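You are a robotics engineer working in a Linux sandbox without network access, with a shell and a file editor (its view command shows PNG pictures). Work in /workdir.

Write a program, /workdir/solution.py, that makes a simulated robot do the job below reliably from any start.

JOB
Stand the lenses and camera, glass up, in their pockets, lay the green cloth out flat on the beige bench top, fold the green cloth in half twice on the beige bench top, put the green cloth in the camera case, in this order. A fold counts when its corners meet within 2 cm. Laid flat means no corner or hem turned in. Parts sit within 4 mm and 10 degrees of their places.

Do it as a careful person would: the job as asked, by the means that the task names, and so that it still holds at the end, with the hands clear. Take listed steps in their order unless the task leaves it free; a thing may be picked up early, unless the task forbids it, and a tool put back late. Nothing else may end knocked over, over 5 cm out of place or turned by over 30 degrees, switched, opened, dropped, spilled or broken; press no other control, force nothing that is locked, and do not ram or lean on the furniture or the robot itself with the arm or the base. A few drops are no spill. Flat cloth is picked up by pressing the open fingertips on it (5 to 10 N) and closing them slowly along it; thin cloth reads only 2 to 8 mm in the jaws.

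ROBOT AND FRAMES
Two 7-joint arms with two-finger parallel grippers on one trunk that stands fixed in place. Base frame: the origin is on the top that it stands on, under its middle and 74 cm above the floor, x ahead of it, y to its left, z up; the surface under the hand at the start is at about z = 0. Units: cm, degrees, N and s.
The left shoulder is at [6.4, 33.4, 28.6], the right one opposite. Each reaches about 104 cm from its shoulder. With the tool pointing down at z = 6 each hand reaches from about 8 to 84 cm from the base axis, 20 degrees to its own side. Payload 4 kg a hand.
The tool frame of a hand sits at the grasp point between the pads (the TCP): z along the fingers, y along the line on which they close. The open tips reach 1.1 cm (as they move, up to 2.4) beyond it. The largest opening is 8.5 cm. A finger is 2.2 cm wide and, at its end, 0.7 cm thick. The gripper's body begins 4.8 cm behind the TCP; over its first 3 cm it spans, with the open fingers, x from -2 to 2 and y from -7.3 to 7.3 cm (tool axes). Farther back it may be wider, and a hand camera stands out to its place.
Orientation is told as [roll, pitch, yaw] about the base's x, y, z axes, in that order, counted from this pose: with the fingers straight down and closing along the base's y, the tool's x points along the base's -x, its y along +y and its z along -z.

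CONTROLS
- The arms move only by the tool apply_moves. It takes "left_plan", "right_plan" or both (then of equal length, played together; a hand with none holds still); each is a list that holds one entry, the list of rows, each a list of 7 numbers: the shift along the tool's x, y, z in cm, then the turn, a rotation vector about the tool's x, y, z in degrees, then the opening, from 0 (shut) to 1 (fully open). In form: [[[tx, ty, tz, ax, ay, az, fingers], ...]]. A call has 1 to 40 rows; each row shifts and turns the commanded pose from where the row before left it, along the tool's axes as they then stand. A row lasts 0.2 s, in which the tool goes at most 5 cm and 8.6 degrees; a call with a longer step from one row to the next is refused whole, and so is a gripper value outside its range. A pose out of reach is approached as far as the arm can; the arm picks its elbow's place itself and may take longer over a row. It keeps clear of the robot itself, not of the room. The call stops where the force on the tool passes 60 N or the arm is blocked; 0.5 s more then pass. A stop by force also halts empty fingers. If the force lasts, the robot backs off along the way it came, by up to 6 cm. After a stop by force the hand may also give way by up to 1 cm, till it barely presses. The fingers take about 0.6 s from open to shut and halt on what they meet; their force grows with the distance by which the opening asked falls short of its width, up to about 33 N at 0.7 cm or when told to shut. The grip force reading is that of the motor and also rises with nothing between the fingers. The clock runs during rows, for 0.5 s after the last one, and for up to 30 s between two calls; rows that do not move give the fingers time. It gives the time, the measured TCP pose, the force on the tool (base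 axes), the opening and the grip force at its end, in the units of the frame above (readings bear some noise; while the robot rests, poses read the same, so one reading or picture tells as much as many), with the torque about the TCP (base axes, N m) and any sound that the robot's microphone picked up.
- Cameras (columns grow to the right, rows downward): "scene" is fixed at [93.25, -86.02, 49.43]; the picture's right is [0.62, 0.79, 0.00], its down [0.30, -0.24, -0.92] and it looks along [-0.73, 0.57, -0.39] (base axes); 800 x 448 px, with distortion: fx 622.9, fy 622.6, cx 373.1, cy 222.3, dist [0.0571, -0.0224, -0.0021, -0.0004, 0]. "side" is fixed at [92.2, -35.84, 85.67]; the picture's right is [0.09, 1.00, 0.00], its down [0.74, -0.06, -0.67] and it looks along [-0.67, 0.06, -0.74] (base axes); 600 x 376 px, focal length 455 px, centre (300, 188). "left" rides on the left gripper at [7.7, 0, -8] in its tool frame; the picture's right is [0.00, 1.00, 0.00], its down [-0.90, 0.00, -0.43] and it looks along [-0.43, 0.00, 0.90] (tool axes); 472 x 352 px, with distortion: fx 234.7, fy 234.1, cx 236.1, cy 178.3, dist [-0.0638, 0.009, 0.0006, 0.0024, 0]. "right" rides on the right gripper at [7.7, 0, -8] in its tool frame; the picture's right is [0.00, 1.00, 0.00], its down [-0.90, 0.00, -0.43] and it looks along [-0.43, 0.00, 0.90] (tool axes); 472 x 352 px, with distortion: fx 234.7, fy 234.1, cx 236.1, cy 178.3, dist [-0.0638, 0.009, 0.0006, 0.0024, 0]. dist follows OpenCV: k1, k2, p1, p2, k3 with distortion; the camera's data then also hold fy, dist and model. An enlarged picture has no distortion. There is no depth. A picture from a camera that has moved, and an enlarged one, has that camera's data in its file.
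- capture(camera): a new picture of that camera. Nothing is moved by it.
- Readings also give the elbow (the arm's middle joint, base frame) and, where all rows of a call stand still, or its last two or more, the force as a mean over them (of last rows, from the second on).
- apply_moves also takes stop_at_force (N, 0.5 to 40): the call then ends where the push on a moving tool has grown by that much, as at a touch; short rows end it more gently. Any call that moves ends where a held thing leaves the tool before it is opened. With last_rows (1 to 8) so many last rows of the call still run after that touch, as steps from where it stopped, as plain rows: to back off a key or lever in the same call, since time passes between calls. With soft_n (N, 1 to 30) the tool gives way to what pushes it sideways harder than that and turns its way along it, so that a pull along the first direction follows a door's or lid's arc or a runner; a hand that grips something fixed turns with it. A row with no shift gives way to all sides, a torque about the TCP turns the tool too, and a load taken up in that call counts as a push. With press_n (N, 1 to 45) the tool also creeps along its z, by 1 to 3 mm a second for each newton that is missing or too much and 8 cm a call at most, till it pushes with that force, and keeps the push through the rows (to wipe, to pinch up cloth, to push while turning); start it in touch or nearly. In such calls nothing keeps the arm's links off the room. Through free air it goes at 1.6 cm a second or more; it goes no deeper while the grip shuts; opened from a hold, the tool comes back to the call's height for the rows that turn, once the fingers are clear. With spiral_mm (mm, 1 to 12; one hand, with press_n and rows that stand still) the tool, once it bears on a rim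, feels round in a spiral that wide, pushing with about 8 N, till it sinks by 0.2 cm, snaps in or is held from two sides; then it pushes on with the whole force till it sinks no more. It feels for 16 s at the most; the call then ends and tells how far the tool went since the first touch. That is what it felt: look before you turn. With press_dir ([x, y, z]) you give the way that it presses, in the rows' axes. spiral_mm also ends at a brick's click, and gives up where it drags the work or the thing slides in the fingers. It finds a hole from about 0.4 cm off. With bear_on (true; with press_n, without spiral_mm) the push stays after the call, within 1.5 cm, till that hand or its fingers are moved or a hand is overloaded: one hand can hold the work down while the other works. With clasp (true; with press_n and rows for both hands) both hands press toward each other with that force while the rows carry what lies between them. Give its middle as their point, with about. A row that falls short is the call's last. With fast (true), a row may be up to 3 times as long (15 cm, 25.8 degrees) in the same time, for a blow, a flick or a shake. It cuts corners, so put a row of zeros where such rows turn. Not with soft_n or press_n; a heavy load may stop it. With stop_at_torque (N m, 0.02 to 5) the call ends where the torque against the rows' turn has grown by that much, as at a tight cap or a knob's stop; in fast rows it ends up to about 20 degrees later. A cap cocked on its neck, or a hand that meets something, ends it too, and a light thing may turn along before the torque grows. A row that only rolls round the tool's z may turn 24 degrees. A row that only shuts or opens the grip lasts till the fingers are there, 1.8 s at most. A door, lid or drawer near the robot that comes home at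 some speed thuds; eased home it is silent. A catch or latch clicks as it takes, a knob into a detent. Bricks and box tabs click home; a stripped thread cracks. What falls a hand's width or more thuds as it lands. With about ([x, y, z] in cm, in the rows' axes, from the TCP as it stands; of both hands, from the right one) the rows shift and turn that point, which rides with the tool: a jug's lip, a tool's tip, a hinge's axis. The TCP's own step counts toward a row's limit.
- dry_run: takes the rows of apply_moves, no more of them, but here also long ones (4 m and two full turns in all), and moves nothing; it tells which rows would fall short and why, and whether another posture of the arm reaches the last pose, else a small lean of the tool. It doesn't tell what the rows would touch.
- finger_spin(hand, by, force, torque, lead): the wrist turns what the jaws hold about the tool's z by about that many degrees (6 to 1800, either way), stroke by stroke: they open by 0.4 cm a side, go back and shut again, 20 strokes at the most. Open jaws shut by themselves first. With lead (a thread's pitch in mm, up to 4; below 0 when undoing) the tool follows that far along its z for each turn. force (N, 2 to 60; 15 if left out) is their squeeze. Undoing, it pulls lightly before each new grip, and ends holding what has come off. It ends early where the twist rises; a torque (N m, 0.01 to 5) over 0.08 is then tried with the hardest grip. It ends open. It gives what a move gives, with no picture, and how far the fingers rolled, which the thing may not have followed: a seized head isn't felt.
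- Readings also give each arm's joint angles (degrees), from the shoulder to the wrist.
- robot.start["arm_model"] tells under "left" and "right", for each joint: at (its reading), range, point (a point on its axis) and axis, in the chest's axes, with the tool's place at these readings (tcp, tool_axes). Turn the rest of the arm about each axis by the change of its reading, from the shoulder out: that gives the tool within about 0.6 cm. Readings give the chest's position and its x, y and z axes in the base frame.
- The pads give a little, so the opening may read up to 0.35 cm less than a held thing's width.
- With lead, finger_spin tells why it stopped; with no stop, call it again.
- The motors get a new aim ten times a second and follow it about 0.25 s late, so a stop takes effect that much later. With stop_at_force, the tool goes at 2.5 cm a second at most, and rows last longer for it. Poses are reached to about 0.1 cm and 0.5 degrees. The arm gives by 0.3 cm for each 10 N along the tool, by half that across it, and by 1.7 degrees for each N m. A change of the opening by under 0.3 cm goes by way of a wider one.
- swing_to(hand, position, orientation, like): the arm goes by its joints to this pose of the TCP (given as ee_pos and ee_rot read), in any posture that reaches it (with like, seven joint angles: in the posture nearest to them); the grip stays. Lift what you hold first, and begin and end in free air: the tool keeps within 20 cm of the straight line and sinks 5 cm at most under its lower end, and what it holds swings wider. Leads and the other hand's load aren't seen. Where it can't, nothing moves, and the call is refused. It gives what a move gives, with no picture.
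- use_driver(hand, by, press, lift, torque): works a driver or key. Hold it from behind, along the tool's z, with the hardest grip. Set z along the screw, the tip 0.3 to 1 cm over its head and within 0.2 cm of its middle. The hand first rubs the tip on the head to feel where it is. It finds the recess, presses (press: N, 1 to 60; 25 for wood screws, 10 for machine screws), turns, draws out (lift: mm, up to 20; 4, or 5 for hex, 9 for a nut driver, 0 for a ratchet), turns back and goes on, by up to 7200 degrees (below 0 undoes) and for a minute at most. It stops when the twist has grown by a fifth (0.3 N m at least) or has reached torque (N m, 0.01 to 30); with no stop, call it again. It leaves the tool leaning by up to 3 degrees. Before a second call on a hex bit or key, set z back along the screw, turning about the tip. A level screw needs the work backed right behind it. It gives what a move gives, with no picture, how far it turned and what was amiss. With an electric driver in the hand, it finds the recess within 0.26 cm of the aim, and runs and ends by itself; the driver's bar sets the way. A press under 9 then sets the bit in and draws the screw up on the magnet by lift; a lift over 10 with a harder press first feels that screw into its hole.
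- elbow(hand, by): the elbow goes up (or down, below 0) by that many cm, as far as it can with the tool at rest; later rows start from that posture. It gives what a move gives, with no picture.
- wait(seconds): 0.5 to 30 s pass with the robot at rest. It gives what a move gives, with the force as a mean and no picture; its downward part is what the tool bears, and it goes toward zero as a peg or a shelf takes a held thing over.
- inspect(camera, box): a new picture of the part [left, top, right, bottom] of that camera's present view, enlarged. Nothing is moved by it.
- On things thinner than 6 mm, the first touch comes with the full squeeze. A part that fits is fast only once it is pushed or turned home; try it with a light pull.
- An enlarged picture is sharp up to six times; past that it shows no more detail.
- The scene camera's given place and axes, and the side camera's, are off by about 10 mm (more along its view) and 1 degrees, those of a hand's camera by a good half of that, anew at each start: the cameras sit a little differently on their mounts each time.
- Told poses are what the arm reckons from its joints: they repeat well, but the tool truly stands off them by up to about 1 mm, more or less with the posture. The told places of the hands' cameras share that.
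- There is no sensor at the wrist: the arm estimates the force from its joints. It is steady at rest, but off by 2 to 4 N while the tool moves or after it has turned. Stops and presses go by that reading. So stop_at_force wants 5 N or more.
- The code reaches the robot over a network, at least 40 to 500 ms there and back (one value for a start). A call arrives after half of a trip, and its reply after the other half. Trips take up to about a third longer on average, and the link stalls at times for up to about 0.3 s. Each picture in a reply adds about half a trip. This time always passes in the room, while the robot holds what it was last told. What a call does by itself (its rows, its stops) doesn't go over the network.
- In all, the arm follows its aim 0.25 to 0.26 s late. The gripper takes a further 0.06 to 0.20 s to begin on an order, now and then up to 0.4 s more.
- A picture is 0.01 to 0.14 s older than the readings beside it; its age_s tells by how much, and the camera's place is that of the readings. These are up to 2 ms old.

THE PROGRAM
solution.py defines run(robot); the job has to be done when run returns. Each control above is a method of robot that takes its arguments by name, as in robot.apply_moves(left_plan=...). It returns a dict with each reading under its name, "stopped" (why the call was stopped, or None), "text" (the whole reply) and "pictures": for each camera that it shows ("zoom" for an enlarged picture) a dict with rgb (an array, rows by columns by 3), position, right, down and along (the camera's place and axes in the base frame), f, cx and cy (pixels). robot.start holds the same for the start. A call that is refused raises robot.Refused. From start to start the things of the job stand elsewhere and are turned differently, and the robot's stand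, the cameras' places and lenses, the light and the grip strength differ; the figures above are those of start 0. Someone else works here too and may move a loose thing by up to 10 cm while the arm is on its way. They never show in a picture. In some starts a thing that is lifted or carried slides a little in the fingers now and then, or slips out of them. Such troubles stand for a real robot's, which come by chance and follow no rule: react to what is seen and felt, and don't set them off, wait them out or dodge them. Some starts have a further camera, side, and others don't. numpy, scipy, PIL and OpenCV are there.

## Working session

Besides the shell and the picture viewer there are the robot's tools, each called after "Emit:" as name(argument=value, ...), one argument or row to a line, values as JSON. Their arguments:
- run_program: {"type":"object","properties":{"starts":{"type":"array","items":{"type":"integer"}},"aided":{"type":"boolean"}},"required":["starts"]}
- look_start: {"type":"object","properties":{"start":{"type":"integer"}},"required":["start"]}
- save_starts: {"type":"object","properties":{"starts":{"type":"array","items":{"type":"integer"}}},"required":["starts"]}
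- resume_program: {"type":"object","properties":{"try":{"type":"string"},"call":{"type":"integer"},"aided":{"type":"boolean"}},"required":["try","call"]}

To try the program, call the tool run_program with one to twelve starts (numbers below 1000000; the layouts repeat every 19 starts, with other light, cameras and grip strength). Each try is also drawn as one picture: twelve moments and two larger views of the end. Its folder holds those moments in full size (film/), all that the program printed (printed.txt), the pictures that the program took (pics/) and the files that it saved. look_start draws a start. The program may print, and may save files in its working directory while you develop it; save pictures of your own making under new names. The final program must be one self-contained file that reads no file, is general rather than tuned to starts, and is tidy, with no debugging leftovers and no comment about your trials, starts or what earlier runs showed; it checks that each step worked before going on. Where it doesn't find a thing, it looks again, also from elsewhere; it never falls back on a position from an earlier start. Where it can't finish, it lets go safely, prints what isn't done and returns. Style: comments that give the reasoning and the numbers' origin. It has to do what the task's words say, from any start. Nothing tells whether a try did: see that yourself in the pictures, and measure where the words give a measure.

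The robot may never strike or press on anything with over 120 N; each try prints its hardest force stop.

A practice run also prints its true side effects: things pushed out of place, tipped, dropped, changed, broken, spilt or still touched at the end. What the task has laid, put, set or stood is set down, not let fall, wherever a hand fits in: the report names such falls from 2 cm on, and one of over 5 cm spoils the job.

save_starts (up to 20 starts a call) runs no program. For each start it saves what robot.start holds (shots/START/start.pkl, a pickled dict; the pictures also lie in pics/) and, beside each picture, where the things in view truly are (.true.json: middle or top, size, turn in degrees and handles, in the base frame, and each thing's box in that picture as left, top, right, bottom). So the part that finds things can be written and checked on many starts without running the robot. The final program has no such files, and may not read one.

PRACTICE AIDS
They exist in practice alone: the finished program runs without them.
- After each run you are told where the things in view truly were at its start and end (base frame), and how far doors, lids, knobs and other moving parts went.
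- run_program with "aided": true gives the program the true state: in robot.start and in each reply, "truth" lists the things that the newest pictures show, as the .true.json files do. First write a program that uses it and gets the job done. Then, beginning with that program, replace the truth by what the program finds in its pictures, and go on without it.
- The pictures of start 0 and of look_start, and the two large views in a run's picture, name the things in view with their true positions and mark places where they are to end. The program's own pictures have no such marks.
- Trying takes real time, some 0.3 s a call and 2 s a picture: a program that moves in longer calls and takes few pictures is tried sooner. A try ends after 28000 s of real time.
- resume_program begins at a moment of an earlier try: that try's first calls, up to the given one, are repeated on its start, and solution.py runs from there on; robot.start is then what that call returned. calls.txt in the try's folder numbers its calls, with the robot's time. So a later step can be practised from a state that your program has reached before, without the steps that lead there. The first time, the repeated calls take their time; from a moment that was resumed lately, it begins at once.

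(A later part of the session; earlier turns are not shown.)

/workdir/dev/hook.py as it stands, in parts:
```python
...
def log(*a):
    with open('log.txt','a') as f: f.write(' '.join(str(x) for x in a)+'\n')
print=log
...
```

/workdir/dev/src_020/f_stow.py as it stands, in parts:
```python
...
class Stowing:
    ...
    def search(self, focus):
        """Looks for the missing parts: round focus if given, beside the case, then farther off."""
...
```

View /workdir/dev/m.png

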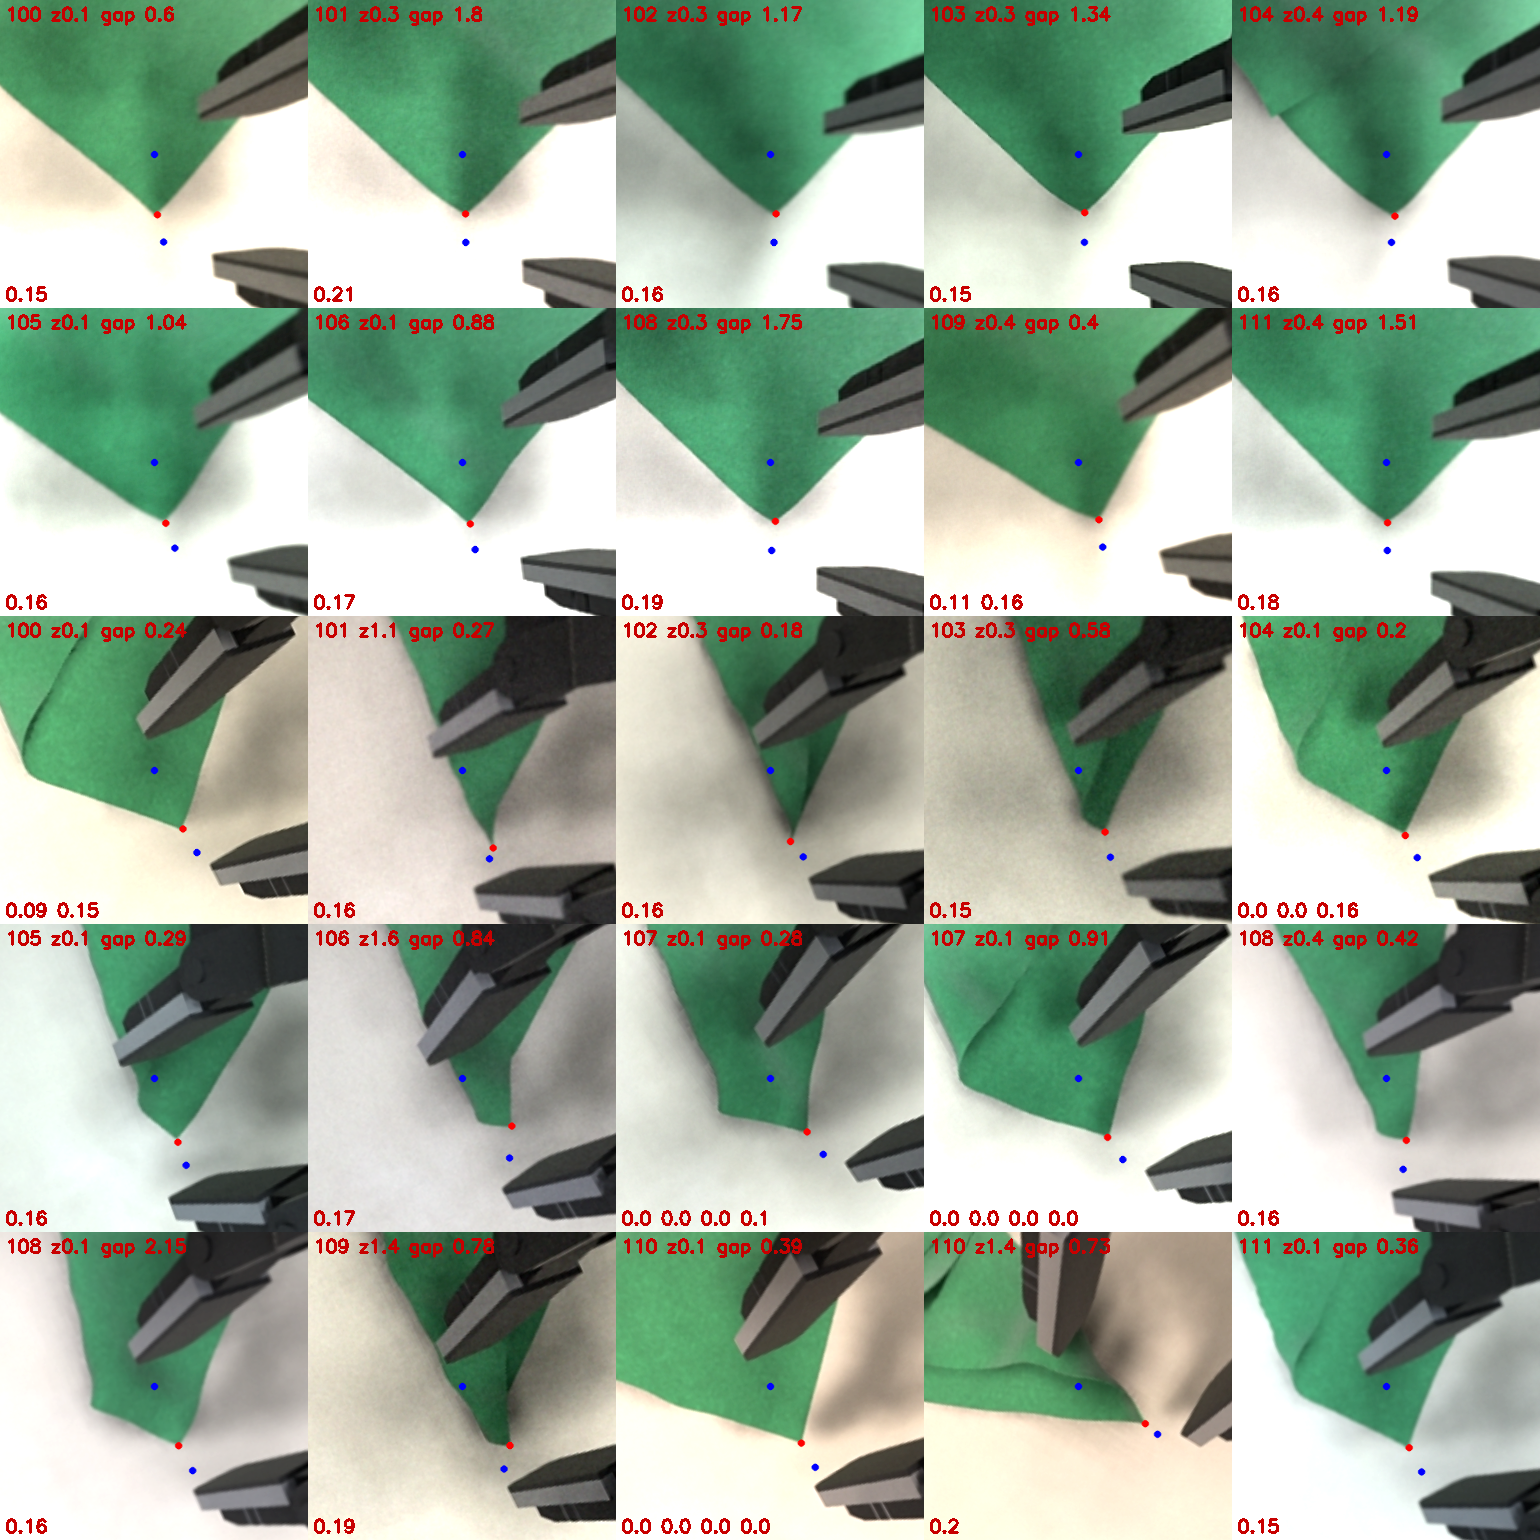

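```bash
cd /workdir/dev; cat > u23.py <<'E'
import glob,re,numpy as np,sys
rows=[]
for run in sys.argv[1:]:
  for d in glob.glob(f'/workdir/runs/{run}_start*'):
    L=open(d+'/log.txt').read().split('\n'); key=''
    for i,l in enumerate(L):
        if l.startswith(('tail','apex')): key=l[:4]; ang=float(re.search(r'angle=np.float64\((\d+)',l)[1])
        if l.startswith('take') and key=='apex':
            key=''; op=float(re.search(r'opening=([\d.]+)',l)[1]); w=[]; sv=None; st=0
            for x in L[i+1:]:
                if x.startswith('pinch'): w.append(float(x.split()[2]))
                if x.startswith('stretched'): st=float(x.split()[1])
                if x.startswith('CLOTH'): k=np.array(eval(x[6:x.index(']]')+2]))
                if x.startswith(('take','Look')): break
                if x.startswith('SURV'): sv=x; break
            if not sv: continue
            g=float(re.search(r'gaps \[(.*?)\]',sv)[1].split()[1]); c=np.array(eval(sv[sv.index('[['):]))
            kk=np.array([k[np.linalg.norm(k[:,:2]-q,axis=1).argmin()] for q in c])
            rows.append((round(op-1.4+0.7*(len(w)-1),1),run,d.split('start')[1],w[-1],ang,round(st,1),g,kk[1,2],round(np.linalg.norm(kk[1,:2]-kk[2,:2]),1),round(np.linalg.norm(kk[1,:2]-kk[0,:2]),1),(kk[1,:2]-c[1]).round(1)))
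for r in sorted(rows,key=lambda r:(r[0],r[3])): print(*r)
E
python3 u23.py 016 017 018 019 020 021
```

```text
2.4 018 68 0.08 102.0 31.2 0.84 0.1 35.5 32.9 [0.4 0.6]
2.4 018 69 0.11 108.0 31.2 0.99 0.6 35.2 32.9 [1.  1.1]
2.4 016 44 0.12 112.0 31.4 0.61 0.1 35.5 34.2 [0.2 0.4]
2.4 016 45 0.12 113.0 31.1 0.61 0.1 35.6 32.4 [0.2 0.6]
2.4 016 41 0.12 107.0 31.2 1.01 0.6 35.2 33.9 [1.2 0.7]
2.4 016 46 0.12 111.0 31.2 0.7 0.1 35.5 32.7 [0.2 0.7]
2.4 016 48 0.12 107.0 31.1 0.08 2.2 31.4 31.2 [1.3 1.7]
2.4 016 38 0.13 106.0 31.5 0.77 0.6 35.5 33.8 [0.5 0.8]
2.4 016 47 0.13 104.0 31.1 0.76 0.1 35.6 32.1 [0.2 0.5]
2.4 017 60 0.14 108.0 30.8 0.46 0.1 35.6 34.6 [-0.3  0.7]
2.4 017 57 0.14 108.0 31.1 0.68 0.3 35.0 33.1 [0.2 0.9]
2.4 016 42 0.15 114.0 31.2 0.64 0.1 35.1 32.4 [0.  0.7]
2.4 017 56 0.15 110.0 30.9 0.16 2.4 31.0 31.5 [1.8 1.5]
2.4 018 64 0.15 108.0 30.4 0.55 0.6 35.3 31.8 [-0.1  1.2]
2.4 018 71 0.15 108.0 30.9 0.15 1.9 32.8 31.1 [-0.1  2.4]
2.4 018 71 0.15 123.0 30.6 1.56 0.1 34.8 33.3 [0.8 1.1]
2.4 018 68 0.15 97.0 31.1 0.39 1.2 35.4 33.8 [0.4 0.7]
2.4 020 95 0.15 97.0 33.0 0.39 1.2 35.3 33.9 [0.5 1. ]
2.4 016 49 0.16 112.0 30.8 0.34 0.1 35.8 30.8 [-0.2  0.2]
2.4 016 39 0.16 106.0 29.4 0.48 0.9 34.9 29.1 [0.3 0.9]
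2.4 017 59 0.16 106.0 31.2 1.05 0.1 35.4 34.2 [0.3 1. ]
2.4 017 58 0.16 106.0 31.3 0.72 1.0 34.9 32.7 [0.7 0.8]
2.4 017 52 0.16 106.0 31.2 0.52 0.2 35.5 32.8 [0.1 0.5]
2.4 018 63 0.16 108.0 31.1 0.24 0.9 35.4 33.8 [0.3 0.3]
2.4 018 63 0.16 112.0 30.7 0.44 2.2 30.6 32.1 [2.  1.1]
2.4 018 66 0.16 110.0 31.3 0.56 0.2 35.5 32.3 [0.4 0.5]
2.4 018 66 0.16 108.0 30.8 0.26 0.7 35.6 33.4 [0.2 0.4]
2.4 018 65 0.16 101.0 30.6 0.44 0.1 35.6 30.5 [0.2 0.1]
2.4 018 70 0.16 112.0 30.6 0.77 0.8 34.6 30.7 [0.7 0.7]
2.4 020 86 0.16 105.0 33.1 0.11 0.9 31.0 32.9 [1.6 1.3]
2.4 020 97 0.16 98.0 32.3 0.33 0.2 27.7 32.3 [3.6 1.3]
2.4 016 40 0.17 100.0 31.1 0.3 1.1 35.5 34.3 [0.5 0.7]
2.4 016 40 0.17 107.0 31.4 0.4 1.0 4.2 36.2 [15.  -1.4]
2.4 017 61 0.17 107.0 31.2 0.64 0.1 35.4 34.0 [-0.1  0.8]
2.4 018 67 0.17 106.0 31.1 0.26 2.8 32.3 32.1 [0.6 1.9]
2.4 018 67 0.17 107.0 31.1 0.55 0.7 34.8 32.9 [0.1 0.9]
2.4 018 67 0.17 116.0 31.1 0.72 0.2 35.3 33.2 [0.2 0.6]
2.4 018 72 0.17 108.0 31.0 0.4 0.9 34.9 33.7 [0.2 0.7]
2.4 018 70 0.19 114.0 31.1 1.82 0.8 34.3 33.5 [1.4 1.2]
2.4 017 53 0.2 109.0 31.3 0.7 0.6 35.2 33.4 [0.4 0.8]
2.4 017 50 0.2 111.0 30.8 1.46 1.0 34.2 32.0 [0.4 2. ]
2.4 018 69 0.2 100.0 31.2 0.11 0.1 49.9 0.0 [-1.4 -0.2]
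2.4 020 88 0.2 116.0 32.9 1.86 0.9 34.2 33.3 [1.3 1.8]
2.4 020 91 0.2 113.0 31.3 1.64 0.8 34.8 31.3 [1.1 1.6]
2.4 017 51 0.21 114.0 31.3 1.74 0.9 34.5 32.8 [1.2 1.6]
2.4 018 72 0.21 111.0 25.8 0.12 0.9 33.9 28.3 [-0.7  0. ]
2.4 020 93 0.22 107.0 31.7 1.35 1.6 48.3 0.0 [ 1.  -1.3]
2.6 021 103 0.15 108.0 32.5 1.34 1.1 34.9 32.8 [0.9 1.5]
2.6 021 100 0.15 101.0 31.6 0.6 1.0 35.1 32.4 [0.7 0.9]
2.6 021 104 0.16 112.0 32.7 1.19 0.7 35.1 33.4 [1.2 1.2]
2.6 021 102 0.16 109.0 33.0 1.17 0.8 34.9 33.9 [1.  1.3]
2.6 021 105 0.16 105.0 31.2 1.04 0.9 34.6 33.2 [1.2 1.3]
2.6 021 106 0.17 96.0 32.8 0.88 0.9 34.1 33.5 [1.3 1.2]
2.6 021 108 0.19 110.0 32.6 1.75 0.8 34.8 33.7 [1.5 1.5]
2.6 021 101 0.21 111.0 32.3 1.8 0.9 34.6 33.4 [1.4 1.3]
3.0 019 85 0.15 99.0 30.3 0.1 1.2 30.2 30.0 [2.2 1.3]
3.0 019 78 0.15 96.0 31.1 0.68 2.4 33.3 33.3 [0.9 2.2]
3.0 019 76 0.15 113.0 31.0 1.15 2.9 32.8 30.6 [2.4 2.2]
3.0 019 79 0.16 110.0 30.8 1.03 0.6 34.9 33.4 [0.8 1.4]
3.0 019 79 0.16 100.0 31.3 0.65 0.2 35.2 33.6 [0.3 0.7]
3.0 019 77 0.16 106.0 29.9 0.41 0.7 34.8 33.8 [0.5 0.3]
3.0 019 77 0.16 109.0 31.0 0.49 2.5 33.8 32.2 [0.  2.1]
3.0 019 62 0.16 101.0 28.7 0.18 0.9 30.3 29.8 [1.8 2.3]
3.0 019 62 0.16 111.0 29.7 0.86 1.6 34.7 31.7 [0.7 1.6]
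3.0 019 75 0.19 109.0 30.3 1.11 0.9 34.8 30.2 [0.6 1.3]
3.0 019 83 0.19 111.0 30.6 1.7 1.4 34.2 31.7 [1.2 1.7]
3.0 019 65 0.2 110.0 30.8 0.07 0.6 27.9 33.9 [3.4 1. ]
3.0 019 65 0.2 116.0 29.2 0.25 0.9 27.9 31.2 [3.3 2. ]
3.0 019 85 0.2 112.0 31.3 0.81 0.6 35.1 34.3 [1. 1.]
3.0 019 77 0.2 110.0 30.5 0.18 2.5 33.0 0.0 [ 6.5 12. ]
3.0 019 82 0.2 109.0 30.4 1.02 0.7 35.0 30.1 [0.8 1.5]
3.0 019 82 0.2 109.0 30.8 0.05 1.1 30.2 32.4 [2.  1.8]
3.0 019 80 0.2 106.0 31.0 1.94 0.8 34.4 33.2 [1.6 1.5]
3.0 019 80 0.2 117.0 31.0 0.03 0.3 28.6 33.3 [2.3 2.2]
3.0 019 76 0.2 110.0 31.1 1.8 0.9 34.5 33.6 [1.5 1.2]
3.0 019 74 0.2 110.0 30.8 1.79 0.9 34.3 32.4 [1.3 1.7]
3.1 018 73 0.15 101.0 31.3 1.0 0.1 34.9 33.8 [0.3 0.7]
3.1 018 73 0.15 103.0 31.3 0.8 0.1 34.3 34.0 [0.7 0.2]
3.1 020 90 0.15 110.0 33.2 0.72 0.8 35.3 33.2 [0.7 1.1]
3.1 020 94 0.15 109.0 33.1 0.3 0.8 26.9 33.4 [4.3 1. ]
3.1 020 94 0.15 110.0 33.2 0.65 0.1 35.3 34.4 [0.5 0.1]
3.1 020 96 0.15 109.0 32.8 0.13 2.7 31.2 30.6 [1.2 1.6]
3.1 016 47 0.16 108.0 29.5 0.08 3.1 33.0 27.8 [-0.4  1.7]
3.1 018 63 0.16 100.0 29.2 0.61 0.1 35.4 28.8 [0.3 0.3]
3.1 018 63 0.16 109.0 31.3 0.55 0.1 35.3 33.7 [0.1 0.2]
3.1 020 89 0.16 109.0 32.9 0.37 0.2 35.6 33.7 [0.2 0.2]
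3.1 020 92 0.16 110.0 33.0 0.26 0.1 35.6 32.5 [-0.2  0.6]
3.1 020 87 0.17 106.0 33.0 0.6 0.1 35.6 33.6 [0.  0.8]
3.3 021 109 0.16 105.0 30.2 0.4 0.5 35.5 34.4 [0.2 0.3]
3.8 018 73 0.15 111.0 29.8 0.09 0.1 32.6 34.3 [-0.1 -1.7]
3.8 018 65 0.16 96.0 29.2 0.4 1.6 30.4 32.9 [2.2 1. ]
3.8 018 70 0.16 99.0 30.6 0.18 2.3 31.3 33.2 [0.9 0.9]
```

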